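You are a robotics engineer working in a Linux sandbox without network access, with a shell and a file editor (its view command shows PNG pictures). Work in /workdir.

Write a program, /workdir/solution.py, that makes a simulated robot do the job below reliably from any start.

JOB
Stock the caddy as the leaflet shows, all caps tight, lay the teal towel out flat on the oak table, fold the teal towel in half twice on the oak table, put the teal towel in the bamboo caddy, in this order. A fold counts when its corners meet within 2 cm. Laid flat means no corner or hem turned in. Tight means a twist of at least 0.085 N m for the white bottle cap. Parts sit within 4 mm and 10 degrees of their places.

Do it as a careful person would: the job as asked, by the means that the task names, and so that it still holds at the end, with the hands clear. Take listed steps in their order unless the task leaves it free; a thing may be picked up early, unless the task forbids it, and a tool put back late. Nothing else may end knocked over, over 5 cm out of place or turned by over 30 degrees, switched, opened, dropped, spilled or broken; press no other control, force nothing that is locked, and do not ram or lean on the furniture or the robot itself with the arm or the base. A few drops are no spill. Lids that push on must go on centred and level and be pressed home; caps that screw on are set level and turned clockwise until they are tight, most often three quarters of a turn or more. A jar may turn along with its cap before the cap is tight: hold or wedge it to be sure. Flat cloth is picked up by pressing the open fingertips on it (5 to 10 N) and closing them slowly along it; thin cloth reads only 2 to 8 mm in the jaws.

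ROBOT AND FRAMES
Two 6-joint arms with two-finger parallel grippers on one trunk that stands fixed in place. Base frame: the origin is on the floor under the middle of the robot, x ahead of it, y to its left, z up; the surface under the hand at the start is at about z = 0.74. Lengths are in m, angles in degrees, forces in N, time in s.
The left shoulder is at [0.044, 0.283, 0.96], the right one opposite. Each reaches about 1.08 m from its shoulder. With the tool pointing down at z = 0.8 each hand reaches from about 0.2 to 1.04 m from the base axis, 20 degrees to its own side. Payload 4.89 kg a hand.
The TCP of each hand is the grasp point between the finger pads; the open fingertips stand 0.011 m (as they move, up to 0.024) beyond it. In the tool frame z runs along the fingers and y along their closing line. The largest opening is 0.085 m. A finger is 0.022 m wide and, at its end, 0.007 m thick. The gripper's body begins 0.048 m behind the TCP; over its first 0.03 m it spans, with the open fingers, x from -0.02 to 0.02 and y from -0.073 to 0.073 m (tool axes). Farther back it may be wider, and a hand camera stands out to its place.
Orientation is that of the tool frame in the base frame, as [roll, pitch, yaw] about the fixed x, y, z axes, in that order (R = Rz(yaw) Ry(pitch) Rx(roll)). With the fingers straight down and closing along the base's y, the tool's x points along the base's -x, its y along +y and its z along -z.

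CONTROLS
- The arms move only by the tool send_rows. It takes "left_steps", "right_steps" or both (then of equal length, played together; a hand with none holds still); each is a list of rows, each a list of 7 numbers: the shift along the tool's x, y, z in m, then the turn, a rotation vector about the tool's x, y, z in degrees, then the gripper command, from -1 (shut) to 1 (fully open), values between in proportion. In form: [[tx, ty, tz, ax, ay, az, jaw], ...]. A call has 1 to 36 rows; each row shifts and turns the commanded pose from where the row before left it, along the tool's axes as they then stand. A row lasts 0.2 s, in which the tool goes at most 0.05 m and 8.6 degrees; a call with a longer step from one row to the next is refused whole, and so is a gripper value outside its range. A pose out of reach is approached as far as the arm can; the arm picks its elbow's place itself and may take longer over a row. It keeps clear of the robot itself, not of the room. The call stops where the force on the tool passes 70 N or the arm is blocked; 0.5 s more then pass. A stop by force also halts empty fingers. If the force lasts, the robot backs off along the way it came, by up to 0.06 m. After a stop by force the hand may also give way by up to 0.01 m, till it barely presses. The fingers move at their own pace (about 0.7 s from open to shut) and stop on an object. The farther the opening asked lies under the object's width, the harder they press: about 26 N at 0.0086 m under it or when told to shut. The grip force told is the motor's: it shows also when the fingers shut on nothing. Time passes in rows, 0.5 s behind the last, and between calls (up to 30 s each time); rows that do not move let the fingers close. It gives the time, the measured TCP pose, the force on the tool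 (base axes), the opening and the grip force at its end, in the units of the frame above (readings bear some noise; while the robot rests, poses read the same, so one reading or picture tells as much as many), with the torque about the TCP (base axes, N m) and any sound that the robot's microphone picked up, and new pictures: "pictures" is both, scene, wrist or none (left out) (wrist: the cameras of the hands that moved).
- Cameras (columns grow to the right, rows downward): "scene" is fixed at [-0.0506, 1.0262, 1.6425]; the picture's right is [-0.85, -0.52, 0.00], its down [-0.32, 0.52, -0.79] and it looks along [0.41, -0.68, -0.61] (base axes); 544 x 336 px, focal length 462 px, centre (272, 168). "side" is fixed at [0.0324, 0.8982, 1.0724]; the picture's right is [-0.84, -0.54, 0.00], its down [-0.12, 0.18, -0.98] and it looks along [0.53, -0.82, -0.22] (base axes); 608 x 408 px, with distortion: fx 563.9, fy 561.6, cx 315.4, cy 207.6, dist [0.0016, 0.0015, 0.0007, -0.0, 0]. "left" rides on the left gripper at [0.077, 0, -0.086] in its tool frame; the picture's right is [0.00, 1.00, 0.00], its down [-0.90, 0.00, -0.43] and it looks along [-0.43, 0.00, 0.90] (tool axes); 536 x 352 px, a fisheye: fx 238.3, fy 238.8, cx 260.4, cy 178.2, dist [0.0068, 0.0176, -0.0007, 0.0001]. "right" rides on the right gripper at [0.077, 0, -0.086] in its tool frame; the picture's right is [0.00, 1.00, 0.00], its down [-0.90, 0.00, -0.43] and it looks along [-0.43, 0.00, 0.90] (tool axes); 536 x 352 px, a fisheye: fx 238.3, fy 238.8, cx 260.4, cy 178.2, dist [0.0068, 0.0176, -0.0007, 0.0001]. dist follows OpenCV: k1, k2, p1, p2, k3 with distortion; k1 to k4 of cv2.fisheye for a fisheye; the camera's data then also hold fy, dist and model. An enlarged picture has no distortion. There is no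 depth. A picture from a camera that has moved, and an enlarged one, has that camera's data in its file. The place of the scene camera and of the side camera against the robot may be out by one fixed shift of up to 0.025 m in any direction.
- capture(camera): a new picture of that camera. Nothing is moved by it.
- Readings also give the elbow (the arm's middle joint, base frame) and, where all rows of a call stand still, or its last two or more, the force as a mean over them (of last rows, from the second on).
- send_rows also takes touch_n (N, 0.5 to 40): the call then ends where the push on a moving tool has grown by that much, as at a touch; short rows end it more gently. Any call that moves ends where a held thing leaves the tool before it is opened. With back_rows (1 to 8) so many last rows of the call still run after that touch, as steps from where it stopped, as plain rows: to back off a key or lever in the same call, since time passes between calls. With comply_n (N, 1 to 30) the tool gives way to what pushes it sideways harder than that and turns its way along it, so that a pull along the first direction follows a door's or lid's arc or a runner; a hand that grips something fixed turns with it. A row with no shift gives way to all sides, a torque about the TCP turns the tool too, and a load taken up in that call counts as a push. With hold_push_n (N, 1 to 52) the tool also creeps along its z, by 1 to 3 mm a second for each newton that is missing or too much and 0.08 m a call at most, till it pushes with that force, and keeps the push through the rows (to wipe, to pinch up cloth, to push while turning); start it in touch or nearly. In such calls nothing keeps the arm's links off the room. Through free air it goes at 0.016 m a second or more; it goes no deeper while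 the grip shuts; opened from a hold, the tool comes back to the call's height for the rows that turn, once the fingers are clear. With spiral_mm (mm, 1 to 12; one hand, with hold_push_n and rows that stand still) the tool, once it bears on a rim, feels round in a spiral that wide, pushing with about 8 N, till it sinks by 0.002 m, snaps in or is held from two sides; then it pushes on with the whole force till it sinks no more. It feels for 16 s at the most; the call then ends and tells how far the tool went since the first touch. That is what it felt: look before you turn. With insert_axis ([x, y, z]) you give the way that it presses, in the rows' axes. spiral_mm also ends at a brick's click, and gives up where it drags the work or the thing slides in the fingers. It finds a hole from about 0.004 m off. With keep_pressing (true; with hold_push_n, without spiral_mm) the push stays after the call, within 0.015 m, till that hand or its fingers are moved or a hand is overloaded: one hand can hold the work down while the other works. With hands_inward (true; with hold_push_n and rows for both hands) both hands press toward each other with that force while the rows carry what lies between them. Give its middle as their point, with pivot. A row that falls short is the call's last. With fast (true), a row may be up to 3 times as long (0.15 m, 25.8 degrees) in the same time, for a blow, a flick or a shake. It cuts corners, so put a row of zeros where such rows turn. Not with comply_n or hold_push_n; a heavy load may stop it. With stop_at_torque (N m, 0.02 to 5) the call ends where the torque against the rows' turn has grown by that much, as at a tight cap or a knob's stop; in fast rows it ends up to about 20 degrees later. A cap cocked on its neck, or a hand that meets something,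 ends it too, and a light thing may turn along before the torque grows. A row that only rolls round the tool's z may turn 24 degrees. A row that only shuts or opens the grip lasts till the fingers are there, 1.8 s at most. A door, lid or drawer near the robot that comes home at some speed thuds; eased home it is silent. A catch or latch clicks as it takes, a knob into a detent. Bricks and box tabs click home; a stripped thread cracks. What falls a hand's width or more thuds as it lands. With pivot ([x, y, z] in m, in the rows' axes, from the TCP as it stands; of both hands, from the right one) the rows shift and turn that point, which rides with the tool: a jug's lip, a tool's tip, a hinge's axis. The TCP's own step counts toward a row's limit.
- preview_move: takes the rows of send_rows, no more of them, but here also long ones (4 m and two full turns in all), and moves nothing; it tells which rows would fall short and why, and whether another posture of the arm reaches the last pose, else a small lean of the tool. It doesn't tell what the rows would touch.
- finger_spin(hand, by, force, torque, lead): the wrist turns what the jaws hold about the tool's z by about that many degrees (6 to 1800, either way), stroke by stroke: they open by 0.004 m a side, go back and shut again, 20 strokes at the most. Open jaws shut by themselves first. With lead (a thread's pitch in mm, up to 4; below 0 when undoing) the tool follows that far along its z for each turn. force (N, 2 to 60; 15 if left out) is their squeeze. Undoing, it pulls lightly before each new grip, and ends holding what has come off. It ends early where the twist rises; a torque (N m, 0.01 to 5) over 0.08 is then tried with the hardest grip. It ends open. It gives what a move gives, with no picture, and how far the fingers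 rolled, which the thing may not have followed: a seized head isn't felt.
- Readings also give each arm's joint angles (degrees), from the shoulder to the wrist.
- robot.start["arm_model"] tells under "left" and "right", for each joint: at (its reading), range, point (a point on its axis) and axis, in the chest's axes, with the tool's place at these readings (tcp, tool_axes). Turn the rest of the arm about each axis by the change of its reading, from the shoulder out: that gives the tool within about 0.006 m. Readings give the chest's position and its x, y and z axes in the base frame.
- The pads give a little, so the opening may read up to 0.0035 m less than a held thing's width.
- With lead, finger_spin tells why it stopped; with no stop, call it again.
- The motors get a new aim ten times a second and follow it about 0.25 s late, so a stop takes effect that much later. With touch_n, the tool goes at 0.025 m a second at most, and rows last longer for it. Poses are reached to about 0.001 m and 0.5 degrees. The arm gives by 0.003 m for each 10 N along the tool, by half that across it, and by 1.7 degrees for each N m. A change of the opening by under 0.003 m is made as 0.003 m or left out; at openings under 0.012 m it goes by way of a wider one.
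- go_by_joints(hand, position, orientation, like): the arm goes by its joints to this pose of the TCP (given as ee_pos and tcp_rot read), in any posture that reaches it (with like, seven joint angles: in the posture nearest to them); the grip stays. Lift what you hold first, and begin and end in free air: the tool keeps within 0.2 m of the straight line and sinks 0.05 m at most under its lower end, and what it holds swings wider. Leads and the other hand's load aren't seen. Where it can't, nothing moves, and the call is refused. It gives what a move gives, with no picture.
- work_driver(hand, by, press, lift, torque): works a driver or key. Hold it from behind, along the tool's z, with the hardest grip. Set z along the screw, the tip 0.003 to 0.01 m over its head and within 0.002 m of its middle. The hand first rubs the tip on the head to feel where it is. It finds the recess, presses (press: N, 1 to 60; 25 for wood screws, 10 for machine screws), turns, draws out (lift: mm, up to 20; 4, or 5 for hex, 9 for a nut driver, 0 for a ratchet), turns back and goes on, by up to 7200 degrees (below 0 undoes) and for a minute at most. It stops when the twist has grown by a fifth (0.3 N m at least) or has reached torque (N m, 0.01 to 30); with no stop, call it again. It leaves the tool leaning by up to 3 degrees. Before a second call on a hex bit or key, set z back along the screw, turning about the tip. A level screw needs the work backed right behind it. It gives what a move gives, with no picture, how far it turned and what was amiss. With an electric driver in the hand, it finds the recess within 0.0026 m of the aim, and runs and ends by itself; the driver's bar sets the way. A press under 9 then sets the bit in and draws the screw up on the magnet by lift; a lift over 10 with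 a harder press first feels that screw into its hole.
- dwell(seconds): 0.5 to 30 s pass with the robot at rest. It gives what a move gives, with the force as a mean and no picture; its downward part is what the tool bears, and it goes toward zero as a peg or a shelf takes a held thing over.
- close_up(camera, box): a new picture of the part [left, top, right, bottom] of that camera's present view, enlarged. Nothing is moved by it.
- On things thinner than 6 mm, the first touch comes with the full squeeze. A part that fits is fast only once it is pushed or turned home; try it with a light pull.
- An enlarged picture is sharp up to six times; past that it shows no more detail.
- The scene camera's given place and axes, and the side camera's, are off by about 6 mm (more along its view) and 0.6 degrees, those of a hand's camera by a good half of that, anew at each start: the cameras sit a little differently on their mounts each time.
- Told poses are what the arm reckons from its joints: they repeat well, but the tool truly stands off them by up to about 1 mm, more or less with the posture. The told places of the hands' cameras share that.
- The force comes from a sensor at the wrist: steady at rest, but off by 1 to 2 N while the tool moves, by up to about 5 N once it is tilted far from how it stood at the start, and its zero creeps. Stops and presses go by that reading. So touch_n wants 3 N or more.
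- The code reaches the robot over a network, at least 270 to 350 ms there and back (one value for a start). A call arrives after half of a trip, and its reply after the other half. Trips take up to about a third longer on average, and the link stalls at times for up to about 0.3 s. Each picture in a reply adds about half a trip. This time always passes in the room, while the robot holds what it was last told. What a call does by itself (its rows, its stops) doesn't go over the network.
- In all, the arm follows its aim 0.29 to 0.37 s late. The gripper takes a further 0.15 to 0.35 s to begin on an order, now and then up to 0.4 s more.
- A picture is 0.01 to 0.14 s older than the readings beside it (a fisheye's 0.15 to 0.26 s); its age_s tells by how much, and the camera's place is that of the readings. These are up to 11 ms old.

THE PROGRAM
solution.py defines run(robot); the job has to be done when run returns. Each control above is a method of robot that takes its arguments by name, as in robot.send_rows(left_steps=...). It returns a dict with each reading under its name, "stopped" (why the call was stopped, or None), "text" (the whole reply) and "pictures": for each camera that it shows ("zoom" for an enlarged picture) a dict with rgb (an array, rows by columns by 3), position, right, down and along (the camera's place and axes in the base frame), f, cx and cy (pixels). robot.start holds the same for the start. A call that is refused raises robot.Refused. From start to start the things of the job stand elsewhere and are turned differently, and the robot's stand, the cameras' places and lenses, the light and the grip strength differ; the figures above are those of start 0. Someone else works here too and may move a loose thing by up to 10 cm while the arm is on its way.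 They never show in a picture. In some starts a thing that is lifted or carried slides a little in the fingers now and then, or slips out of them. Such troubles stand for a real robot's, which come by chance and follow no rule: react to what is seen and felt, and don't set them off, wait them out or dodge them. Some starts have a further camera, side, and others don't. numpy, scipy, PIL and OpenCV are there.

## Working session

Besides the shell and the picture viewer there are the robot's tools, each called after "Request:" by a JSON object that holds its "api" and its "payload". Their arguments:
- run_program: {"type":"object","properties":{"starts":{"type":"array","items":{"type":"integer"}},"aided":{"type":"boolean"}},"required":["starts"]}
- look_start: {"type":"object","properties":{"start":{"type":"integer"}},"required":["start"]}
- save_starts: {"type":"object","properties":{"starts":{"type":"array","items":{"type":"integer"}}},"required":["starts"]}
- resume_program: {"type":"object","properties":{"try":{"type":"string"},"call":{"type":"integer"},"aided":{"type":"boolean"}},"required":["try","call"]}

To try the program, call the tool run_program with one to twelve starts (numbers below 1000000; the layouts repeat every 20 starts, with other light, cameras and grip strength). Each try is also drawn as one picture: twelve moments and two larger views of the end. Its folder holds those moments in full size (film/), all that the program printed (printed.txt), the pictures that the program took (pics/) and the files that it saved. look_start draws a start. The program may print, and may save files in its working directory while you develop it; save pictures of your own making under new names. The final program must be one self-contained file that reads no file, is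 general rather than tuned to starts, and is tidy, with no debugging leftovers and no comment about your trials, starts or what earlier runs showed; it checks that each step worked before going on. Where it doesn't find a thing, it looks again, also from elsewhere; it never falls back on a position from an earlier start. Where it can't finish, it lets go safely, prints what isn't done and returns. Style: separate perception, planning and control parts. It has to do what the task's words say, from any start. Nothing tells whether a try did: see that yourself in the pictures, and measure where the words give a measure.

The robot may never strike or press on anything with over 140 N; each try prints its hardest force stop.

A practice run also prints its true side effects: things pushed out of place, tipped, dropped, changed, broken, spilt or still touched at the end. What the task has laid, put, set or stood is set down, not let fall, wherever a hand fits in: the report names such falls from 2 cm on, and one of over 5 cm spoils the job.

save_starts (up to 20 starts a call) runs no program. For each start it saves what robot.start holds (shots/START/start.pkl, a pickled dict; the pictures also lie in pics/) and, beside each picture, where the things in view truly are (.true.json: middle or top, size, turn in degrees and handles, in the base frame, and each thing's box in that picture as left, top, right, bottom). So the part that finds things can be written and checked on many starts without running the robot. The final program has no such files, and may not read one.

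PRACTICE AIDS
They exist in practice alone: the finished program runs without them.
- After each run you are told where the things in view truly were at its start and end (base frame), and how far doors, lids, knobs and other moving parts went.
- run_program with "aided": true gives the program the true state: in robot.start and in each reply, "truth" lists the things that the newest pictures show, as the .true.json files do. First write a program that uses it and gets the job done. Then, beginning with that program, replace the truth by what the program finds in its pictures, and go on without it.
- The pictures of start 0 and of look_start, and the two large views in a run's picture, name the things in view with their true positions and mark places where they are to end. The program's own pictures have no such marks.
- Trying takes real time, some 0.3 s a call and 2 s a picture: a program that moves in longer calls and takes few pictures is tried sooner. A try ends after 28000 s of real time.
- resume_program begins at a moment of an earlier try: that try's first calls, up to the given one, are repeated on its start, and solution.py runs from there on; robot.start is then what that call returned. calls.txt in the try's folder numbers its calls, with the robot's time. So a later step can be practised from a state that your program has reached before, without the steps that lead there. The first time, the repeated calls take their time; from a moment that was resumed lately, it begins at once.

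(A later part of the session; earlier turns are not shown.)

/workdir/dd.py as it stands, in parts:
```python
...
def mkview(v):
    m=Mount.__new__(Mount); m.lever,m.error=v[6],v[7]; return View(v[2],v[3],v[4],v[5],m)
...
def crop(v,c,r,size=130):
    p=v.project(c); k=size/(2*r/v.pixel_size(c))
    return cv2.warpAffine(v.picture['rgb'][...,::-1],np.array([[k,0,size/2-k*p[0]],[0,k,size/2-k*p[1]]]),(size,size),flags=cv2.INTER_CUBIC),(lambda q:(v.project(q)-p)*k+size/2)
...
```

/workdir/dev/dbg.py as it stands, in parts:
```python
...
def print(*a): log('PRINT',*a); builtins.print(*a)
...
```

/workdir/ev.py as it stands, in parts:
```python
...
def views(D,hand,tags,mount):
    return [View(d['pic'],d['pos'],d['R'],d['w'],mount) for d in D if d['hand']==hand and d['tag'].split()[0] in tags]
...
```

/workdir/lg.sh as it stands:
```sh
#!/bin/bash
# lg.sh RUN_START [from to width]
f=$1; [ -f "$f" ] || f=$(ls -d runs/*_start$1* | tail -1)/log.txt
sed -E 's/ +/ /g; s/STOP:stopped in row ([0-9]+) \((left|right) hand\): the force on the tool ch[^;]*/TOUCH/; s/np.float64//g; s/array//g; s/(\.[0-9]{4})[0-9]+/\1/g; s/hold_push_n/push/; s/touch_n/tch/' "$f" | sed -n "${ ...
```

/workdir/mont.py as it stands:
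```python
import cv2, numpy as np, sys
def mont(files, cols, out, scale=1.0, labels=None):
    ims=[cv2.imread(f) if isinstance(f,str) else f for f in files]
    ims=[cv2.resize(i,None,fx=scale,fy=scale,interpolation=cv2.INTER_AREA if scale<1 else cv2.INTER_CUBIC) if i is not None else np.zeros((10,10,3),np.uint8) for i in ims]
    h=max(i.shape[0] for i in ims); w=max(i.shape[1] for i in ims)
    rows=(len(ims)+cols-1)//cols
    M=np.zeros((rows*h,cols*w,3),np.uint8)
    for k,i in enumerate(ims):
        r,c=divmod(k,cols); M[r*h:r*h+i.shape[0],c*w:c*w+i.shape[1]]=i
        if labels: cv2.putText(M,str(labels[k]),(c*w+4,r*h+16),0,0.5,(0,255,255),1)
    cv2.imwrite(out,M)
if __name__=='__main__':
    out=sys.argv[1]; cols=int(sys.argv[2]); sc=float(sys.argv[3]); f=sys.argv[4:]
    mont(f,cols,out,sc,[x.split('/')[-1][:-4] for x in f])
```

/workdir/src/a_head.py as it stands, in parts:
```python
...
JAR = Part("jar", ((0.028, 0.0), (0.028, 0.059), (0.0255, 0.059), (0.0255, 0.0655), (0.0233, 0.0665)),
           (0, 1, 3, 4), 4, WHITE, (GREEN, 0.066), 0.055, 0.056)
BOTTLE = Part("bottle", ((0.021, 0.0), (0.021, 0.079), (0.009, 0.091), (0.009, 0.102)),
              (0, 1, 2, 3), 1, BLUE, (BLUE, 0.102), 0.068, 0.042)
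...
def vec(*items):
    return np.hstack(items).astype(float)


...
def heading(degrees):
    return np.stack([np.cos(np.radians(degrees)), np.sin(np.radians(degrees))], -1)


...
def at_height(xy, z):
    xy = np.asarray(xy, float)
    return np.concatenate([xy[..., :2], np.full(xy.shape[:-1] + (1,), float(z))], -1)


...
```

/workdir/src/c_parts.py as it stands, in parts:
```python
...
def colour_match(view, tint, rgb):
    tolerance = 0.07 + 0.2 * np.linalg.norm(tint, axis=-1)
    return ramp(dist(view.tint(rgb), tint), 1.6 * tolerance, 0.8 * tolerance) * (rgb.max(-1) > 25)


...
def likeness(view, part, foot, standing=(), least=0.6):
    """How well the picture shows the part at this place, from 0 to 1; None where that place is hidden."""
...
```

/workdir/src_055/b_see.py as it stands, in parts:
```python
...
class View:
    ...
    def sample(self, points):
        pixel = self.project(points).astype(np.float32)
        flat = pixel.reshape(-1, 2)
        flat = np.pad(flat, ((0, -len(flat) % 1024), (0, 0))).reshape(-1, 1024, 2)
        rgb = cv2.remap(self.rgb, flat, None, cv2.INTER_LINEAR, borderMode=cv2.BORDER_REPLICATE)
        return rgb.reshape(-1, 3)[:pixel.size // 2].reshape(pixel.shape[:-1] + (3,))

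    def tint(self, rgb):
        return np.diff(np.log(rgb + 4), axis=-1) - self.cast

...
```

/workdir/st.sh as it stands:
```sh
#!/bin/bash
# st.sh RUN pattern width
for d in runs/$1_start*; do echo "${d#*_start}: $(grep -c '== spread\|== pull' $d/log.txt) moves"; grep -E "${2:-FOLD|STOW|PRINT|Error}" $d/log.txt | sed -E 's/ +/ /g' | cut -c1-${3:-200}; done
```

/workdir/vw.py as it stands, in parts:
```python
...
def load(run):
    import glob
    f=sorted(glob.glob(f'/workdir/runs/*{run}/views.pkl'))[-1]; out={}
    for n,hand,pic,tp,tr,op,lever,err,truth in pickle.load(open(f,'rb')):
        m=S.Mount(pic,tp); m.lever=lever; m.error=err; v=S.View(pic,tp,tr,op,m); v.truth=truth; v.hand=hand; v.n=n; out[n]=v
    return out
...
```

Request:
{"api": "run_program", "payload": {"starts": [61,62,63,64,66,67,69,72,73,74,77,79], "aided": true}}

```text
start 61: the program ran to its end; ended at 731 s after 308 calls; force stops 0; side effects: none; picture: runs/058_start61/film.png
truly, at the start (base frame, m): micellar water bottle middle [0.674, 0.394, 0.791], turned 44.0 degrees; cotton pad jar middle [0.508, 0.34, 0.773], turned -162.0 degrees; face brush middle [0.599, 0.128, 0.787], turned 10.0 degrees; white bottle cap middle [0.445, 0.274, 0.749], turned 81.0 degrees; bamboo jar lid middle [0.63, 0.015, 0.747], turned -172.0 degrees; brush cover middle [0.594, 0.261, 0.753], turned -71.0 degrees; teal towel middle [0.587, -0.405, 0.758], its own corners [[0.607, -0.329, 0.743], [0.617, -0.455, 0.743], [0.547, -0.552, 0.77], [0.553, -0.312, 0.743]], 37% lying open; oak table top [0.588, -0.02, 0.74], turned -90.0 degrees; bamboo caddy top [0.367, 0.104, 0.75], turned -86.0 degrees; leaflet middle [0.812, 0.083, 0.873], turned -90.0 degrees; bamboo caddy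 middle [0.407, 0.106, 0.756], turned -86.0 degrees; hair claw middle [0.468, -0.68, 0.792], turned -20.0 degrees; dust cover middle [0.553, 0.495, 0.745], turned -90.0 degrees; yellow dish middle [0.623, -0.67, 0.751], turned -90.0 degrees; purple colour pan middle [0.473, 0.495, 0.745], turned -90.0 degrees
truly, at the end (base frame, m): micellar water bottle middle [0.509, 0.178, 0.801], turned -117.0 degrees; cotton pad jar middle [0.512, 0.115, 0.783], turned 113.0 degrees; face brush middle [0.517, 0.044, 0.797], turned 14.0 degrees; white bottle cap middle [0.509, 0.178, 0.849], turned -120.0 degrees; bamboo jar lid middle [0.512, 0.115, 0.815], turned 80.0 degrees; brush cover middle [0.517, 0.044, 0.839], turned -69.0 degrees; teal towel middle [0.363, 0.106, 0.762], its own corners [[0.287, 0.172, 0.753], [0.291, 0.168, 0.77], [0.291, 0.179, 0.764], [0.29, 0.173, 0.758]], 26% lying open; oak table top [0.588, -0.02, 0.74], turned -90.0 degrees; bamboo caddy top [0.367, 0.104, 0.75], turned -86.0 degrees; purple colour pan middle [0.473, 0.495, 0.745], turned -90.0 degrees; orange colour pan middle [0.393, 0.495, 0.745], turned -90.0 degrees; dust cover middle [0.553, 0.495, 0.745], turned -90.0 degrees; pink colour pan middle [0.473, 0.57, 0.745], turned -90.0 degrees; dust cover middle [0.318, 0.495, 0.745], turned -90.0 degrees; red colour pan middle [0.393, 0.57, 0.745], turned -90.0 degrees; hair claw middle [0.468, -0.68, 0.792], turned -20.0 degrees
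done

start 62: the program ran to its end; ended at 180 s after 86 calls; force stops 0; side effects: none; picture: runs/058_start62/film.png
truly, at the start (base frame, m): micellar water bottle middle [0.416, 0.35, 0.791], turned 89.0 degrees; cotton pad jar middle [0.379, 0.436, 0.773], turned -20.0 degrees; face brush middle [0.724, 0.352, 0.787], turned -5.0 degrees; white bottle cap middle [0.47, 0.431, 0.749], turned 93.0 degrees; bamboo jar lid middle [0.606, 0.446, 0.747], turned 156.0 degrees; brush cover middle [0.667, 0.223, 0.753], turned -99.0 degrees; teal towel middle [0.608, -0.428, 0.761], its own corners [[0.632, -0.336, 0.743], [0.667, -0.448, 0.743], [0.651, -0.488, 0.754], [0.537, -0.365, 0.743]], 34% lying open; oak table top [0.638, 0.03, 0.74], turned -90.0 degrees; bamboo caddy top [0.438, 0.175, 0.75], turned -90.0 degrees; dust cover middle [0.603, 0.545, 0.745], turned -90.0 degrees; purple colour pan middle [0.523, 0.545, 0.745], turned -90.0 degrees; orange colour pan middle [0.443, 0.545, 0.745], turned -90.0 degrees; bamboo caddy middle [0.478, 0.175, 0.756], turned -90.0 degrees; dust cover middle [0.603, 0.62, 0.745], turned -90.0 degrees; pink colour pan middle [0.523, 0.62, 0.745], turned -90.0 degrees; leaflet middle [0.864, 0.184, 0.873], turned -90.0 degrees
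truly, at the end (base frame, m): micellar water bottle middle [0.416, 0.35, 0.791], turned 89.0 degrees; cotton pad jar middle [0.379, 0.436, 0.773], turned -20.0 degrees; face brush middle [0.584, 0.106, 0.797], turned -5.0 degrees; white bottle cap middle [0.47, 0.431, 0.749], turned 93.0 degrees; bamboo jar lid middle [0.606, 0.446, 0.747], turned 156.0 degrees; brush cover middle [0.667, 0.223, 0.753], turned -99.0 degrees; teal towel middle [0.608, -0.428, 0.761], its own corners [[0.632, -0.336, 0.743], [0.667, -0.448, 0.743], [0.651, -0.488, 0.754], [0.537, -0.365, 0.743]], 34% lying open; oak table top [0.638, 0.03, 0.74], turned -90.0 degrees; bamboo caddy top [0.438, 0.175, 0.75], turned -90.0 degrees; hair claw middle [0.518, -0.63, 0.792], turned -20.0 degrees; cream pot middle [0.408, -0.64, 0.785], turned -90.0 degrees; orange colour pan middle [0.443, 0.545, 0.745], turned -90.0 degrees; purple colour pan middle [0.523, 0.545, 0.745], turned -90.0 degrees; dust cover middle [0.368, 0.545, 0.745], turned -90.0 degrees; red colour pan middle [0.443, 0.62, 0.745], turned -90.0 degrees; dust cover middle [0.603, 0.545, 0.745], turned -90.0 degrees
setback: the jar was not found
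setback: there is no way to take the jar
setback: there is no way to take the jar
setback: there is no way to take the jar
setback: there is no way to take the jar
setback: there is no way to take the jar
setback: there is no way to take the jar
not done: stock the caddy; lay the towel flat, fold it twice and put it in the caddy (there is no way to take the jar)

start 63: the program ran to its end; ended at 593 s after 254 calls; force stops 0; side effects: none; picture: runs/058_start63/film.png
truly, at the start (base frame, m): micellar water bottle middle [0.475, 0.453, 0.791], turned 126.0 degrees; cotton pad jar middle [0.624, 0.426, 0.773], turned -106.0 degrees; face brush middle [0.73, 0.29, 0.787], turned -58.0 degrees; white bottle cap middle [0.554, 0.438, 0.749], turned 43.0 degrees; bamboo jar lid middle [0.716, 0.421, 0.747], turned -23.0 degrees; brush cover middle [0.73, 0.145, 0.753], turned -118.0 degrees; teal towel middle [0.629, -0.336, 0.759], its own corners [[0.657, -0.256, 0.743], [0.651, -0.38, 0.743], [0.59, -0.483, 0.765], [0.593, -0.241, 0.743]], 36% lying open; oak table top [0.688, 0.08, 0.74], turned -90.0 degrees; bamboo caddy top [0.488, 0.225, 0.75], turned -90.0 degrees; dust cover middle [0.653, 0.595, 0.745], turned -90.0 degrees; purple colour pan middle [0.573, 0.595, 0.745], turned -90.0 degrees; bamboo caddy middle [0.528, 0.225, 0.756], turned -90.0 degrees; orange colour pan middle [0.493, 0.595, 0.745], turned -90.0 degrees; dust cover middle [0.653, 0.67, 0.745], turned -90.0 degrees; leaflet middle [0.899, 0.211, 0.873], turned -89.0 degrees; pink colour pan middle [0.573, 0.67, 0.745], turned -90.0 degrees
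truly, at the end (base frame, m): micellar water bottle middle [0.632, 0.292, 0.801], turned 134.0 degrees; cotton pad jar middle [0.634, 0.224, 0.783], turned -16.0 degrees; face brush middle [0.633, 0.154, 0.797], turned -58.0 degrees; white bottle cap middle [0.632, 0.292, 0.849], turned 141.0 degrees; bamboo jar lid middle [0.634, 0.224, 0.815], turned 68.0 degrees; brush cover middle [0.633, 0.154, 0.839], turned -156.0 degrees; teal towel middle [0.486, 0.23, 0.761], its own corners [[0.414, 0.301, 0.759], [0.417, 0.295, 0.753], [0.411, 0.289, 0.772], [0.414, 0.301, 0.77]], 26% lying open; oak table top [0.688, 0.08, 0.74], turned -90.0 degrees; bamboo caddy top [0.488, 0.225, 0.75], turned -90.0 degrees; cream pot middle [0.458, -0.59, 0.785], turned -90.0 degrees; hair claw middle [0.568, -0.58, 0.792], turned -20.0 degrees; folded blue shorts middle [0.519, -0.645, 0.764], turned -89.0 degrees; orange colour pan middle [0.493, 0.595, 0.745], turned -90.0 degrees; dust cover middle [0.418, 0.595, 0.745], turned -90.0 degrees; folded purple shorts middle [0.511, -0.648, 0.748], turned -91.0 degrees; bamboo caddy middle [0.528, 0.225, 0.756], turned -90.0 degrees
done

start 64: the program ran to its end; ended at 621 s after 277 calls; force stops 0; side effects: none; picture: runs/058_start64/film.png
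truly, at the start (base frame, m): micellar water bottle middle [0.486, 0.394, 0.791], turned 164.0 degrees; cotton pad jar middle [0.496, 0.274, 0.773], turned -118.0 degrees; face brush middle [0.57, 0.281, 0.787], turned 118.0 degrees; white bottle cap middle [0.371, 0.276, 0.749], turned 45.0 degrees; bamboo jar lid middle [0.586, 0.38, 0.747], turned -142.0 degrees; brush cover middle [0.674, 0.131, 0.753], turned -154.0 degrees; teal towel middle [0.573, -0.402, 0.759], its own corners [[0.589, -0.326, 0.743], [0.619, -0.45, 0.743], [0.557, -0.569, 0.745], [0.522, -0.328, 0.743]], 40% lying open; oak table top [0.638, -0.02, 0.74], turned -90.0 degrees; bamboo caddy top [0.5, 0.017, 0.75], turned -6.0 degrees; bamboo caddy middle [0.505, 0.057, 0.756], turned -6.0 degrees; purple colour pan middle [0.523, 0.495, 0.745], turned -90.0 degrees; orange colour pan middle [0.443, 0.495, 0.745], turned -90.0 degrees; dust cover middle [0.603, 0.495, 0.745], turned -90.0 degrees; dust cover middle [0.368, 0.495, 0.745], turned -90.0 degrees
truly, at the end (base frame, m): micellar water bottle middle [0.451, 0.168, 0.801], turned 120.0 degrees; cotton pad jar middle [0.516, 0.161, 0.783], turned -123.0 degrees; face brush middle [0.584, 0.154, 0.797], turned 112.0 degrees; white bottle cap middle [0.451, 0.168, 0.849], turned -173.0 degrees; bamboo jar lid middle [0.516, 0.161, 0.815], turned -148.0 degrees; brush cover middle [0.584, 0.154, 0.839], turned 171.0 degrees; teal towel middle [0.502, 0.02, 0.763], its own corners [[0.424, -0.027, 0.753], [0.432, -0.04, 0.771], [0.421, -0.046, 0.762], [0.422, -0.045, 0.756]], 26% lying open; oak table top [0.638, -0.02, 0.74], turned -90.0 degrees; bamboo caddy top [0.5, 0.017, 0.75], turned -6.0 degrees; orange colour pan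 middle [0.443, 0.495, 0.745], turned -90.0 degrees; purple colour pan middle [0.523, 0.495, 0.745], turned -90.0 degrees; dust cover middle [0.368, 0.495, 0.745], turned -90.0 degrees; red colour pan middle [0.443, 0.57, 0.745], turned -90.0 degrees; pink colour pan middle [0.523, 0.57, 0.745], turned -90.0 degrees; dust cover middle [0.603, 0.495, 0.745], turned -90.0 degrees; hair claw middle [0.518, -0.68, 0.792], turned -20.0 degrees
done

start 66: the program ran to its end; ended at 595 s after 245 calls; force stops 0; side effects: none; picture: runs/058_start66/film.png
truly, at the start (base frame, m): micellar water bottle middle [0.606, 0.348, 0.791], turned -39.0 degrees; cotton pad jar middle [0.464, 0.365, 0.773], turned 171.0 degrees; face brush middle [0.625, 0.256, 0.787], turned 60.0 degrees; white bottle cap middle [0.576, 0.431, 0.749], turned -61.0 degrees; bamboo jar lid middle [0.339, 0.449, 0.747], turned 106.0 degrees; brush cover middle [0.624, 0.157, 0.753], turned -166.0 degrees; teal towel middle [0.564, -0.401, 0.76], its own corners [[0.588, -0.311, 0.745], [0.612, -0.447, 0.743], [0.567, -0.538, 0.784], [0.474, -0.309, 0.743]], 39% lying open; oak table top [0.588, 0.03, 0.74], turned -90.0 degrees; bamboo caddy top [0.388, 0.175, 0.75], turned -90.0 degrees; leaflet middle [0.784, 0.086, 0.873], turned -93.0 degrees; bamboo caddy middle [0.428, 0.175, 0.756], turned -90.0 degrees; dust cover middle [0.553, 0.545, 0.745], turned -90.0 degrees; purple colour pan middle [0.473, 0.545, 0.745], turned -90.0 degrees; dust cover middle [0.553, 0.62, 0.745], turned -90.0 degrees; leaflet middle [0.727, 0.71, 0.873], turned -90.0 degrees
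truly, at the end (base frame, m): micellar water bottle middle [0.535, 0.242, 0.801], turned 169.0 degrees; cotton pad jar middle [0.534, 0.174, 0.783], turned -99.0 degrees; face brush middle [0.534, 0.106, 0.797], turned 90.0 degrees; white bottle cap middle [0.535, 0.242, 0.849], turned 64.0 degrees; bamboo jar lid middle [0.534, 0.174, 0.815], turned 9.0 degrees; brush cover middle [0.534, 0.106, 0.839], turned -159.0 degrees; teal towel middle [0.385, 0.181, 0.762], its own corners [[0.322, 0.251, 0.753], [0.317, 0.249, 0.771], [0.319, 0.263, 0.766], [0.323, 0.262, 0.76]], 27% lying open; oak table top [0.588, 0.03, 0.74], turned -90.0 degrees; bamboo caddy top [0.388, 0.175, 0.75], turned -90.0 degrees; hair claw middle [0.468, -0.63, 0.792], turned -20.0 degrees; purple colour pan middle [0.473, 0.545, 0.745], turned -90.0 degrees; orange colour pan middle [0.393, 0.545, 0.745], turned -90.0 degrees; cream pot middle [0.358, -0.64, 0.785], turned -90.0 degrees; dust cover middle [0.553, 0.545, 0.745], turned -90.0 degrees; dust cover middle [0.318, 0.545, 0.745], turned -90.0 degrees; pink colour pan middle [0.473, 0.62, 0.745], turned -90.0 degrees
done

start 67: the program ran to its end; ended at 753 s after 324 calls; force stops 0; side effects: none; picture: runs/058_start67/film.png
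truly, at the start (base frame, m): micellar water bottle middle [0.408, 0.305, 0.791], turned -96.0 degrees; cotton pad jar middle [0.523, 0.337, 0.773], turned 180.0 degrees; face brush middle [0.493, -0.061, 0.787], turned -169.0 degrees; white bottle cap middle [0.627, 0.257, 0.749], turned 180.0 degrees; bamboo jar lid middle [0.311, 0.314, 0.747], turned -150.0 degrees; brush cover middle [0.482, 0.412, 0.753], turned 77.0 degrees; teal towel middle [0.58, -0.429, 0.758], its own corners [[0.595, -0.346, 0.743], [0.63, -0.472, 0.742], [0.569, -0.591, 0.758], [0.541, -0.359, 0.743]], 39% lying open; oak table top [0.588, -0.02, 0.74], turned -90.0 degrees; bamboo caddy top [0.388, 0.125, 0.75], turned -90.0 degrees; leaflet middle [0.78, 0.205, 0.873], turned -95.0 degrees; bamboo caddy middle [0.428, 0.125, 0.756], turned -90.0 degrees; dust cover middle [0.553, 0.495, 0.745], turned -90.0 degrees; purple colour pan middle [0.473, 0.495, 0.745], turned -90.0 degrees
truly, at the end (base frame, m): micellar water bottle middle [0.535, 0.19, 0.801], turned -54.0 degrees; cotton pad jar middle [0.534, 0.125, 0.783], turned 90.0 degrees; face brush middle [0.533, 0.055, 0.797], turned -170.0 degrees; white bottle cap middle [0.535, 0.19, 0.849], turned -34.0 degrees; bamboo jar lid middle [0.534, 0.125, 0.815], turned 143.0 degrees; brush cover middle [0.533, 0.055, 0.839], turned 77.0 degrees; teal towel middle [0.386, 0.129, 0.762], its own corners [[0.309, 0.191, 0.753], [0.318, 0.204, 0.759], [0.32, 0.206, 0.765], [0.315, 0.193, 0.77]], 26% lying open; oak table top [0.588, -0.02, 0.74], turned -90.0 degrees; bamboo caddy top [0.388, 0.125, 0.75], turned -90.0 degrees; purple colour pan middle [0.473, 0.495, 0.745], turned -90.0 degrees; orange colour pan middle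 [0.393, 0.495, 0.745], turned -90.0 degrees; dust cover middle [0.553, 0.495, 0.745], turned -90.0 degrees; pink colour pan middle [0.473, 0.57, 0.745], turned -90.0 degrees; dust cover middle [0.318, 0.495, 0.745], turned -90.0 degrees; red colour pan middle [0.393, 0.57, 0.745], turned -90.0 degrees; hair claw middle [0.468, -0.68, 0.792], turned -20.0 degrees
setback: the second fold is not neat
done

start 69: the program ran to its end; ended at 497 s after 223 calls; force stops 0; side effects: none; picture: runs/058_start69/film.png
truly, at the start (base frame, m): micellar water bottle middle [0.326, 0.535, 0.791], turned 147.0 degrees; cotton pad jar middle [0.565, 0.067, 0.773], turned 163.0 degrees; face brush middle [0.491, 0.446, 0.787], turned 22.0 degrees; white bottle cap middle [0.411, 0.519, 0.749], turned 2.0 degrees; bamboo jar lid middle [0.531, 0.554, 0.747], turned 61.0 degrees; brush cover middle [0.615, 0.331, 0.753], turned -70.0 degrees; teal towel middle [0.531, -0.326, 0.76], its own corners [[0.543, -0.241, 0.743], [0.578, -0.367, 0.742], [0.569, -0.405, 0.782], [0.444, -0.23, 0.743]], 34% lying open; oak table top [0.588, 0.13, 0.74], turned -90.0 degrees; bamboo caddy top [0.388, 0.275, 0.75], turned -90.0 degrees; bamboo caddy middle [0.428, 0.275, 0.756], turned -90.0 degrees; purple colour pan middle [0.473, 0.645, 0.745], turned -90.0 degrees; dust cover middle [0.553, 0.645, 0.745], turned -90.0 degrees; orange colour pan middle [0.393, 0.645, 0.745], turned -90.0 degrees; leaflet middle [0.82, 0.349, 0.873], turned -90.0 degrees; dust cover middle [0.318, 0.645, 0.745], turned -90.0 degrees; pink colour pan middle [0.473, 0.72, 0.745], turned -90.0 degrees
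truly, at the end (base frame, m): micellar water bottle middle [0.535, 0.342, 0.801], turned 25.0 degrees; cotton pad jar middle [0.534, 0.275, 0.783], turned -106.0 degrees; face brush middle [0.534, 0.206, 0.797], turned 22.0 degrees; white bottle cap middle [0.535, 0.342, 0.849], turned 156.0 degrees; bamboo jar lid middle [0.534, 0.275, 0.815], turned 135.0 degrees; brush cover middle [0.534, 0.206, 0.839], turned -108.0 degrees; teal towel middle [0.386, 0.284, 0.762], its own corners [[0.319, 0.349, 0.753], [0.312, 0.345, 0.771], [0.311, 0.358, 0.764], [0.318, 0.357, 0.759]], 27% lying open; oak table top [0.588, 0.13, 0.74], turned -90.0 degrees; bamboo caddy top [0.388, 0.275, 0.75], turned -90.0 degrees; hair claw middle [0.468, -0.53, 0.792], turned -20.0 degrees; cream pot middle [0.358, -0.54, 0.785], turned -90.0 degrees; folded blue shorts middle [0.419, -0.595, 0.764], turned -89.0 degrees; folded purple shorts middle [0.411, -0.598, 0.748], turned -91.0 degrees; bamboo caddy middle [0.428, 0.275, 0.756], turned -90.0 degrees; yellow dish middle [0.623, -0.52, 0.751], turned -90.0 degrees; purple colour pan middle [0.473, 0.645, 0.745], turned -90.0 degrees
done

start 72: the program ran to its end; ended at 842 s after 349 calls; force stops 0; side effects: none; picture: runs/058_start72/film.png
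truly, at the start (base frame, m): micellar water bottle middle [0.43, 0.517, 0.791], turned 133.0 degrees; cotton pad jar middle [0.286, 0.494, 0.773], turned 103.0 degrees; face brush middle [0.353, 0.486, 0.787], turned -170.0 degrees; white bottle cap middle [0.605, 0.467, 0.749], turned -53.0 degrees; bamboo jar lid middle [0.601, 0.276, 0.747], turned 114.0 degrees; brush cover middle [0.508, 0.451, 0.753], turned -149.0 degrees; teal towel middle [0.49, -0.3, 0.758], its own corners [[0.51, -0.215, 0.743], [0.539, -0.342, 0.742], [0.477, -0.433, 0.785], [0.399, -0.198, 0.743]], 40% lying open; oak table top [0.538, 0.13, 0.74], turned -90.0 degrees; bamboo caddy top [0.338, 0.275, 0.75], turned -90.0 degrees; leaflet middle [0.767, 0.247, 0.873], turned -87.0 degrees; dust cover middle [0.503, 0.645, 0.745], turned -90.0 degrees; bamboo caddy middle [0.378, 0.275, 0.756], turned -90.0 degrees; purple colour pan middle [0.423, 0.645, 0.745], turned -90.0 degrees
truly, at the end (base frame, m): micellar water bottle middle [0.483, 0.341, 0.801], turned -171.0 degrees; cotton pad jar middle [0.483, 0.276, 0.783], turned -1.0 degrees; face brush middle [0.484, 0.206, 0.797], turned -169.0 degrees; white bottle cap middle [0.483, 0.341, 0.849], turned 101.0 degrees; bamboo jar lid middle [0.483, 0.276, 0.816], turned 8.0 degrees; brush cover middle [0.484, 0.206, 0.839], turned -147.0 degrees; teal towel middle [0.334, 0.28, 0.762], its own corners [[0.269, 0.351, 0.754], [0.268, 0.35, 0.771], [0.273, 0.364, 0.765], [0.271, 0.362, 0.759]], 26% lying open; oak table top [0.538, 0.13, 0.74], turned -90.0 degrees; bamboo caddy top [0.338, 0.275, 0.75], turned -90.0 degrees; hair claw middle [0.418, -0.53, 0.792], turned -20.0 degrees; cream pot middle [0.308, -0.54,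 0.785], turned -90.0 degrees; folded blue shorts middle [0.369, -0.595, 0.764], turned -89.0 degrees; yellow dish middle [0.573, -0.52, 0.751], turned -90.0 degrees; bamboo caddy middle [0.378, 0.275, 0.756], turned -90.0 degrees; folded purple shorts middle [0.361, -0.598, 0.748], turned -91.0 degrees; purple colour pan middle [0.423, 0.645, 0.745], turned -90.0 degrees
setback: the second fold is not neat
done

start 73: the program ran to its end; ended at 526 s after 236 calls; force stops 0; side effects: none; picture: runs/058_start73/film.png
truly, at the start (base frame, m): micellar water bottle middle [0.375, 0.412, 0.791], turned -90.0 degrees; cotton pad jar middle [0.524, 0.446, 0.773], turned -149.0 degrees; face brush middle [0.66, 0.207, 0.787], turned -68.0 degrees; white bottle cap middle [0.715, 0.348, 0.749], turned -73.0 degrees; bamboo jar lid middle [0.685, 0.417, 0.747], turned 91.0 degrees; brush cover middle [0.727, 0.283, 0.753], turned 7.0 degrees; teal towel middle [0.599, -0.371, 0.759], its own corners [[0.597, -0.296, 0.743], [0.652, -0.407, 0.742], [0.651, -0.484, 0.782], [0.472, -0.309, 0.744]], 37% lying open; oak table top [0.638, 0.08, 0.74], turned -90.0 degrees; bamboo caddy top [0.438, 0.225, 0.75], turned -90.0 degrees; bamboo caddy middle [0.478, 0.225, 0.756], turned -90.0 degrees; leaflet middle [0.86, 0.273, 0.873], turned -91.0 degrees; dust cover middle [0.603, 0.595, 0.745], turned -90.0 degrees; purple colour pan middle [0.523, 0.595, 0.745], turned -90.0 degrees
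truly, at the end (base frame, m): micellar water bottle middle [0.585, 0.291, 0.801], turned -175.0 degrees; cotton pad jar middle [0.584, 0.226, 0.783], turned 121.0 degrees; face brush middle [0.584, 0.155, 0.797], turned -67.0 degrees; white bottle cap middle [0.585, 0.291, 0.849], turned -59.0 degrees; bamboo jar lid middle [0.584, 0.226, 0.815], turned 16.0 degrees; brush cover middle [0.584, 0.155, 0.839], turned -1.0 degrees; teal towel middle [0.437, 0.225, 0.762], its own corners [[0.368, 0.297, 0.753], [0.369, 0.294, 0.77], [0.372, 0.305, 0.764], [0.373, 0.301, 0.758]], 26% lying open; oak table top [0.638, 0.08, 0.74], turned -90.0 degrees; bamboo caddy top [0.438, 0.225, 0.75], turned -90.0 degrees; hair claw middle [0.518, -0.58, 0.792], turned -20.0 degrees; cream pot middle [0.408, -0.59, 0.785], turned -90.0 degrees; folded blue shorts middle [0.469, -0.645, 0.764], turned -89.0 degrees; folded purple shorts middle [0.461, -0.648, 0.748], turned -91.0 degrees; orange colour pan middle [0.443, 0.595, 0.745], turned -90.0 degrees; purple colour pan middle [0.523, 0.595, 0.745], turned -90.0 degrees; bamboo caddy middle [0.478, 0.225, 0.756], turned -90.0 degrees
done

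start 74: the program ran to its end; ended at 629 s after 278 calls; force stops 0; side effects: none; picture: runs/058_start74/film.png
truly, at the start (base frame, m): micellar water bottle middle [0.379, 0.349, 0.791], turned 95.0 degrees; cotton pad jar middle [0.282, 0.269, 0.773], turned 152.0 degrees; face brush middle [0.611, 0.207, 0.787], turned -147.0 degrees; white bottle cap middle [0.292, 0.395, 0.749], turned 94.0 degrees; bamboo jar lid middle [0.508, 0.289, 0.747], turned 109.0 degrees; brush cover middle [0.609, 0.079, 0.753], turned -39.0 degrees; teal towel middle [0.465, -0.381, 0.759], its own corners [[0.485, -0.31, 0.743], [0.504, -0.431, 0.743], [0.42, -0.526, 0.744], [0.418, -0.266, 0.743]], 38% lying open; oak table top [0.538, -0.02, 0.74], turned -90.0 degrees; bamboo caddy top [0.431, 0.007, 0.75], turned 16.0 degrees; leaflet middle [0.767, 0.12, 0.873], turned -90.0 degrees; dust cover middle [0.503, 0.495, 0.745], turned -90.0 degrees; bamboo caddy middle [0.42, 0.046, 0.756], turned 16.0 degrees; purple colour pan middle [0.423, 0.495, 0.745], turned -90.0 degrees
truly, at the end (base frame, m): micellar water bottle middle [0.356, 0.073, 0.801], turned -13.0 degrees; cotton pad jar middle [0.418, 0.093, 0.783], turned 178.0 degrees; face brush middle [0.485, 0.115, 0.797], turned -130.0 degrees; white bottle cap middle [0.356, 0.073, 0.849], turned -162.0 degrees; bamboo jar lid middle [0.418, 0.093, 0.815], turned 127.0 degrees; brush cover middle [0.485, 0.115, 0.839], turned -16.0 degrees; teal towel middle [0.459, -0.044, 0.762], its own corners [[0.414, -0.123, 0.753], [0.423, -0.131, 0.77], [0.413, -0.137, 0.764], [0.411, -0.136, 0.756]], 26% lying open; oak table top [0.538, -0.02, 0.74], turned -90.0 degrees; bamboo caddy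 top [0.462, -0.044, 0.75], turned 18.0 degrees; purple colour pan middle [0.423, 0.495, 0.745], turned -90.0 degrees; dust cover middle [0.503, 0.495, 0.745], turned -90.0 degrees; orange colour pan middle [0.343, 0.495, 0.745], turned -90.0 degrees; pink colour pan middle [0.423, 0.57, 0.745], turned -90.0 degrees; hair claw middle [0.418, -0.68, 0.792], turned -20.0 degrees; dust cover middle [0.503, 0.57, 0.745], turned -90.0 degrees; red colour pan middle [0.343, 0.57, 0.745], turned -90.0 degrees
setback: the jar did not go into its pocket
done

start 77: the program ran to its end; ended at 576 s after 251 calls; force stops 0; side effects: none; picture: runs/058_start77/film.png
truly, at the start (base frame, m): micellar water bottle middle [0.257, 0.282, 0.791], turned 112.0 degrees; cotton pad jar middle [0.365, 0.334, 0.773], turned 167.0 degrees; face brush middle [0.621, 0.024, 0.787], turned -167.0 degrees; white bottle cap middle [0.614, 0.223, 0.749], turned 100.0 degrees; bamboo jar lid middle [0.606, 0.364, 0.747], turned 9.0 degrees; brush cover middle [0.612, 0.087, 0.753], turned -84.0 degrees; teal towel middle [0.463, -0.459, 0.759], its own corners [[0.498, -0.397, 0.743], [0.487, -0.521, 0.742], [0.44, -0.585, 0.776], [0.422, -0.372, 0.743]], 38% lying open; oak table top [0.538, -0.02, 0.74], turned -90.0 degrees; bamboo caddy top [0.433, 0.007, 0.75], turned 8.0 degrees; leaflet middle [0.767, 0.12, 0.873], turned -90.0 degrees; bamboo caddy middle [0.427, 0.047, 0.756], turned 8.0 degrees; dust cover middle [0.503, 0.495, 0.745], turned -90.0 degrees; purple colour pan middle [0.423, 0.495, 0.745], turned -90.0 degrees
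truly, at the end (base frame, m): micellar water bottle middle [0.348, 0.14, 0.801], turned 138.0 degrees; cotton pad jar middle [0.412, 0.15, 0.783], turned 176.0 degrees; face brush middle [0.482, 0.161, 0.797], turned -158.0 degrees; white bottle cap middle [0.348, 0.14, 0.849], turned -101.0 degrees; bamboo jar lid middle [0.412, 0.15, 0.815], turned 18.0 degrees; brush cover middle [0.482, 0.161, 0.839], turned -74.0 degrees; teal towel middle [0.433, 0.006, 0.762], its own corners [[0.376, -0.066, 0.753], [0.376, -0.068, 0.771], [0.368, -0.075, 0.763], [0.368, -0.076, 0.757]], 26% lying open; oak table top [0.538, -0.02, 0.74], turned -90.0 degrees; bamboo caddy top [0.433, 0.007, 0.75], turned 8.0 degrees; purple colour pan middle [0.423, 0.495, 0.745], turned -90.0 degrees; dust cover middle [0.503, 0.495, 0.745], turned -90.0 degrees; orange colour pan middle [0.343, 0.495, 0.745], turned -90.0 degrees; pink colour pan middle [0.423, 0.57, 0.745], turned -90.0 degrees; hair claw middle [0.418, -0.68, 0.792], turned -20.0 degrees; dust cover middle [0.503, 0.57, 0.745], turned -90.0 degrees; red colour pan middle [0.343, 0.57, 0.745], turned -90.0 degrees
done

start 79: the program ran to its end; ended at 508 s after 243 calls; force stops 0; side effects: none; picture: runs/058_start79/film.png
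truly, at the start (base frame, m): micellar water bottle middle [0.303, 0.336, 0.791], turned 69.0 degrees; cotton pad jar middle [0.597, 0.365, 0.773], turned 28.0 degrees; face brush middle [0.663, 0.206, 0.787], turned -130.0 degrees; white bottle cap middle [0.346, 0.413, 0.749], turned -25.0 degrees; bamboo jar lid middle [0.473, 0.365, 0.747], turned 118.0 degrees; brush cover middle [0.657, 0.269, 0.753], turned -37.0 degrees; teal towel middle [0.551, -0.383, 0.76], its own corners [[0.572, -0.296, 0.743], [0.595, -0.427, 0.742], [0.55, -0.436, 0.779], [0.476, -0.276, 0.743]], 35% lying open; oak table top [0.588, 0.08, 0.74], turned -90.0 degrees; bamboo caddy top [0.501, 0.099, 0.75], turned 10.0 degrees; leaflet middle [0.817, 0.22, 0.873], turned -90.0 degrees; dust cover middle [0.553, 0.595, 0.745], turned -90.0 degrees; bamboo caddy middle [0.494, 0.138, 0.756], turned 10.0 degrees; purple colour pan middle [0.473, 0.595, 0.745], turned -90.0 degrees; dust cover middle [0.553, 0.67, 0.745], turned -90.0 degrees; orange colour pan middle [0.393, 0.595, 0.745], turned -90.0 degrees; pink colour pan middle [0.473, 0.67, 0.745], turned -90.0 degrees
truly, at the end (base frame, m): micellar water bottle middle [0.413, 0.23, 0.801], turned 70.0 degrees; cotton pad jar middle [0.477, 0.241, 0.783], turned 8.0 degrees; face brush middle [0.545, 0.253, 0.797], turned -121.0 degrees; white bottle cap middle [0.413, 0.23, 0.849], turned 122.0 degrees; bamboo jar lid middle [0.477, 0.241, 0.815], turned 128.0 degrees; brush cover middle [0.545, 0.253, 0.839], turned 4.0 degrees; teal towel middle [0.499, 0.097, 0.762], its own corners [[0.443, 0.024, 0.753], [0.447, 0.017, 0.771], [0.433, 0.014, 0.764], [0.436, 0.015, 0.758]], 26% lying open; oak table top [0.588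, 0.08, 0.74], turned -90.0 degrees; bamboo caddy top [0.501, 0.098, 0.75], turned 10.0 degrees; hair claw middle [0.468, -0.58, 0.792], turned -20.0 degrees; cream pot middle [0.358, -0.59, 0.785], turned -90.0 degrees; folded blue shorts middle [0.419, -0.645, 0.764], turned -89.0 degrees; folded purple shorts middle [0.411, -0.648, 0.748], turned -91.0 degrees; purple colour pan middle [0.473, 0.595, 0.745], turned -90.0 degrees; orange colour pan middle [0.393, 0.595, 0.745], turned -90.0 degrees; yellow dish middle [0.623, -0.57, 0.751], turned -90.0 degrees
done
```

```bash
cd /workdir; ./st.sh 058 'FOLD[12]|STOW|LAYERS . False|CLEAR' 105; ./lg.sh runs/058_start62/log.txt 1 200 150 | grep -E "SEARCH|PRINT|PART|CADDY|GRASP|preview" | head -42
```

```text
61: 7 moves
 FOLD1 L [4,5,4] R [-1,5,7] box [143,301,147,296] f1.00 r0.012 ok
 FOLD2 spread 13/18 [[4,4,4],[3,7,10],[-3,-5,17]] box [144,152,144,147] f1.00 r0.011 ok
 STOW spread 11/18 [[3,1,5],[4,7,11],[4,-4,17]] box [149,151,143,144] f0.99 r0.011 ok mid [-1,0]
 CLEAR 0.025 (284, 'right', array([ 0.482, -0.159, 0.785]))
62: 0 moves
 CLEAR 1.000 None
63: 3 moves
 FOLD1 L [3,9,5] R [-4,10,5] box [144,306,145,298] f1.00 r0.012 ok
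 FOLD2 spread 19/24 [[4,8,4],[5,18,15],[3,8,18]] box [147,159,145,145] f0.99 r0.017 ok
 STOW spread 12/21 [[-3,6,6],[-3,6,17],[-6,-6,19]] box [149,150,140,148] f1.00 r0.012 ok mid [-1,3]
 CLEAR 0.035 (162, 'left', array([0.632, 0.291, 0.917]))
64: 6 moves
 FOLD1 L [-12,5,6] R [-10,2,5] box [150,300,150,298] f1.00 r0.013 ok
 FOLD2 spread 15/22 [[-13,5,6],[-12,7,12],[-8,-7,19]] box [145,155,149,145] f0.99 r0.012 ok
 STOW spread 19/24 [[-18,0,3],[-19,1,9],[-12,-10,18]] box [150,143,142,141] f0.99 r0.013 ok mid [1,-2]
 CLEAR 0.036 (150, 'left', array([0.448, 0.168, 0.918]))
66: 3 moves
 FOLD1 L [-4,5,11] R [-2,5,6] box [148,302,147,297] f1.00 r0.015 ok
 FOLD2 spread 15/23 [[-6,5,7],[-10,3,13],[-13,-7,18]] box [150,150,142,149] f0.99 r0.016 ok
 STOW spread 14/19 [[0,11,7],[-4,12,13],[-5,-2,18]] box [147,157,141,141] f1.00 r0.009 ok mid [-2,4]
 CLEAR 0.036 (150, 'left', array([0.532, 0.241, 0.918]))
67: 5 moves
 FOLD1 L [5,6,5] R [-3,7,7] box [142,302,149,297] f1.00 r0.010 ok
 FOLD2 spread 59/77 [[5,7,5],[3,9,10],[13,-49,58]] box [140,154,146,146] f0.99 r0.067 NO
 FOLD1 L [4,2,8] R [4,2,4] box [146,295,144,299] f1.00 r0.011 ok
 FOLD2 spread 15/20 [[4,2,7],[5,7,14],[0,-7,19]] box [150,156,146,143] f0.99 r0.021 ok
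 STOW spread 19/22 [[9,13,6],[11,15,12],[6,2,17]] box [158,157,141,142] f0.99 r0.018 ok mid [0,3]
 CLEAR 0.021 (302, 'right', array([ 0.484, -0.089, 0.831]))
69: 2 moves
 FOLD1 L [-4,7,9] R [-2,4,6] box [146,303,148,296] f1.00 r0.010 ok
 FOLD2 spread 13/21 [[-4,7,5],[-9,9,11],[-12,0,17]] box [148,151,144,146] f0.99 r0.012 ok
 STOW spread 13/20 [[-1,8,6],[-8,9,11],[-7,-4,18]] box [146,154,142,143] f1.00 r0.014 ok mid [-2,7]
 CLEAR 0.021 (201, 'right', array([0.475, 0.06 , 0.83 ]))
72: 5 moves
 FOLD1 L [1,6,9] R [1,3,6] box [141,302,146,296] f1.00 r0.013 ok
 FOLD2 spread 65/79 [[-1,5,7],[3,10,11],[10,-55,56]] box [137,154,146,146] f0.99 r0.054 NO
 FOLD1 L [3,7,5] R [3,5,7] box [143,301,146,295] f1.00 r0.012 ok
 FOLD2 spread 10/17 [[2,7,5],[4,9,11],[-1,0,17]] box [142,150,145,146] f1.00 r0.014 ok
 STOW spread 15/17 [[1,11,5],[3,13,11],[-1,-1,17]] box [150,159,142,142] f0.99 r0.012 ok mid [-1,3]
 CLEAR 0.037 (182, 'left', array([0.483, 0.341, 0.919]))
73: 2 moves
 FOLD1 L [4,6,6] R [1,4,5] box [144,303,144,296] f1.00 r0.011 ok
 FOLD2 spread 11/16 [[3,6,5],[1,8,11],[-3,-2,16]] box [143,153,144,145] f1.00 r0.017 ok
 STOW spread 11/17 [[5,4,5],[4,8,11],[1,-3,17]] box [149,154,143,142] f1.00 r0.016 ok mid [1,-2]
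 CLEAR 0.036 (156, 'left', array([0.583, 0.292, 0.918]))
74: 2 moves
 FOLD1 L [-9,7,4] R [-5,7,7] box [151,302,148,299] f1.00 r0.011 ok
 FOLD2 spread 10/19 [[-8,6,4],[-8,4,11],[-6,-3,18]] box [144,152,146,146] f0.99 r0.014 ok
 STOW spread 14/21 [[-12,7,3],[-13,5,11],[-10,-6,17]] box [152,148,139,142] f0.99 r0.013 ok mid [-1,1]
 CLEAR 0.036 (202, 'left', array([0.354, 0.075, 0.918]))
77: 3 moves
 FOLD1 L [-13,5,3] R [-8,7,6] box [150,302,149,299] f1.00 r0.010 ok
 FOLD2 spread 14/20 [[-13,5,3],[-11,4,11],[-8,-3,18]] box [144,151,146,145] f0.99 r0.011 ok
 STOW spread 13/18 [[-9,9,4],[-8,9,10],[-2,0,18]] box [147,150,140,142] f0.99 r0.011 ok mid [-2,-2]
 CLEAR 0.037 (164, 'left', array([0.346, 0.14 , 0.919]))
79: 2 moves
 FOLD1 L [-4,9,6] R [-5,3,6] box [150,300,147,296] f1.00 r0.011 ok
 FOLD2 spread 14/19 [[-4,7,5],[-6,13,11],[-6,3,18]] box [143,155,148,145] f0.99 r0.015 ok
 STOW spread 14/20 [[-8,8,5],[-8,11,11],[-8,-3,18]] box [148,152,141,144] f0.99 r0.012 ok mid [-1,2]
 CLEAR 0.037 (165, 'left', array([0.409, 0.231, 0.919]))
 CADDY err [ 3.7 -2.7] 0.1 share 0.40 
 CADDY err [0.2 0.2] -0.0 share 0.84 [ 2.2 -2.3 -2.7 0.4 -4.1 0.7]
 CADDY err [-0.4 0.1] 0.0 share 0.86 [ 2.8 -2. -8.3 -1.8 1.4 6.2]
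 SEARCH bottle 4 [('0.78', [0.416, 0.35]), ('0.45', [0.42, 0.343])]
 SEARCH jar 4 [('0.52', [0.379, 0.436]), ('0.48', [0.91, 0.094])]
 SEARCH jar 8 [('0.48', [0.379, 0.436]), ('0.30', [0.913, 0.098])]
PRINT setback: the jar was not found
 CADDY err [-0.5 0.4] 0.0 share 0.91 
 CADDY err [0.2 0.7] 0.0 share 0.82 [ 2.3 -1.6 -2.5 1.7 -3.5 0.1]
 CADDY err [-0.4 0.3] 0.0 share 0.88 [ 3.1 -2.1 -8.2 -1.9 0.5 6. ]
 SEARCH bottle 4 [('0.78', [0.416, 0.35]), ('0.46', [0.411, 0.345])]
 SEARCH jar 4 [('0.50', [0.907, 0.095]), ('0.29', [0.903, 0.083])]
 SEARCH brush 4 [('0.67', [0.724, 0.351]), ('0.38', [0.858, 0.133])]
 SEARCH cover 4 [('0.88', [0.667, 0.223]), ('0.56', [0.519, 0.613])]
 SEARCH lid 4 [('0.79', [0.606, 0.447]), ('0.45', [0.522, 0.689])]
 SEARCH cap 4 [('0.68', [0.469, 0.432]), ('0.48', [0.691, 0.693])]
 SEARCH cap 8 [('0.74', [0.469, 0.432]), ('0.41', [0.691, 0.691])]
 GRASP ((0.0), 0)
 PART brush [0.7237 0.3516 0.74 ] moved 0.0006 err [-0.3 -0.4] like 0.5482
 PART brush [0.7238 0.3514 0.74 ] moved 0.0002 err [-0.2 -0.6] like 0.5105
 CADDY err [-0. 0.3] 0.1 share 0.73 
 INCADDY brush [0.5832 0.1059 0.75 ] err [-0.8 -0.1] like 0.5958
PRINT setback: there is no way to take the jar
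PRINT setback: there is no way to take the jar
PRINT setback: there is no way to take the jar
PRINT setback: there is no way to take the jar
PRINT setback: there is no way to take the jar
PRINT setback: there is no way to take the jar
PRINT not done: stock the caddy; lay the towel flat, fold it twice and put it in the caddy (there is no way to take the jar)
```

```bash
cd /workdir && export OMP_NUM_THREADS=1 OPENBLAS_NUM_THREADS=1; cat > j1.py <<'E'
from dd import *
from mont import mont
V=pickle.load(open('runs/058_start62/views.pkl','rb')); L=[v for v in V if v[1]=='left']; m=L[-1]
ims=[];lab=[]; foot=vec(0.379,0.436,0.74)
for v in L[:4]+L[7:15]:
    w=mkview(v[:6]+m[6:8]); ims.append(crop(w,foot+vec(0,0,0.04),0.07,200)[0]); l=likeness(w,JAR,foot,[(BOTTLE,vec(0.416,0.35,0.74))]); lab.append('%d %s'%(v[0],None if l is None else round(l,2)))
    face=foot+vec(0,0,0.0665)+0.014*at_height(heading(np.arange(0,360,10)),0)
    print(v[0],l,w.cast,w.tint(w.sample(face)).mean(0),w.sample(face).mean(0),colour_match(w,JAR.tint,w.sample(face)).mean())
mont(ims,6,'v/m.png',1,lab)
E
python3 j1.py
```

```text
2 None [-0.032 -0.063] [0.032 0.043] [254.654 254.739 249.655] 0.28042738180599597
5 None [-0.026 -0.055] [-0.198 -0.28 ] [150.57  119.704  84.554] 0.0
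8 0.28840926962905367 [-0.021 -0.06 ] [0.02 0.06] [254.6   254.574 254.576] 0.14125310816549796
11 0.7452214064263714 [-0.027 -0.066] [0.    0.021] [251.55  244.923 233.969] 0.8118725790859281
26 0.644619177866243 [-0.018 -0.052] [0.018 0.029] [254.672 254.723 248.87 ] 0.5832083008212883
28 None [-0.029 -0.052] [-0.196 -0.272] [192.612 153.111 109.705] 0.0
30 0.22977427962452718 [-0.023 -0.062] [0.023 0.062] [254.575 254.655 254.644] 0.09492055576763116
32 None [-0.033 -0.058] [0.029 0.012] [254.703 253.726 242.09 ] 0.6854250488982903
34 None [-0.031 -0.062] [0.031 0.054] [254.578 254.692 252.502] 0.15133565182486242
37 None [-0.027 -0.059] [-0.2   -0.288] [140.224 110.987  77.36 ] 0.0
40 0.2906220566530861 [-0.019 -0.058] [0.019 0.058] [254.715 254.587 254.73 ] 0.18078985250500723
43 0.23250040873287284 [-0.025 -0.063] [0.025 0.062] [254.482 254.446 254.369] 0.08450134655210814
```

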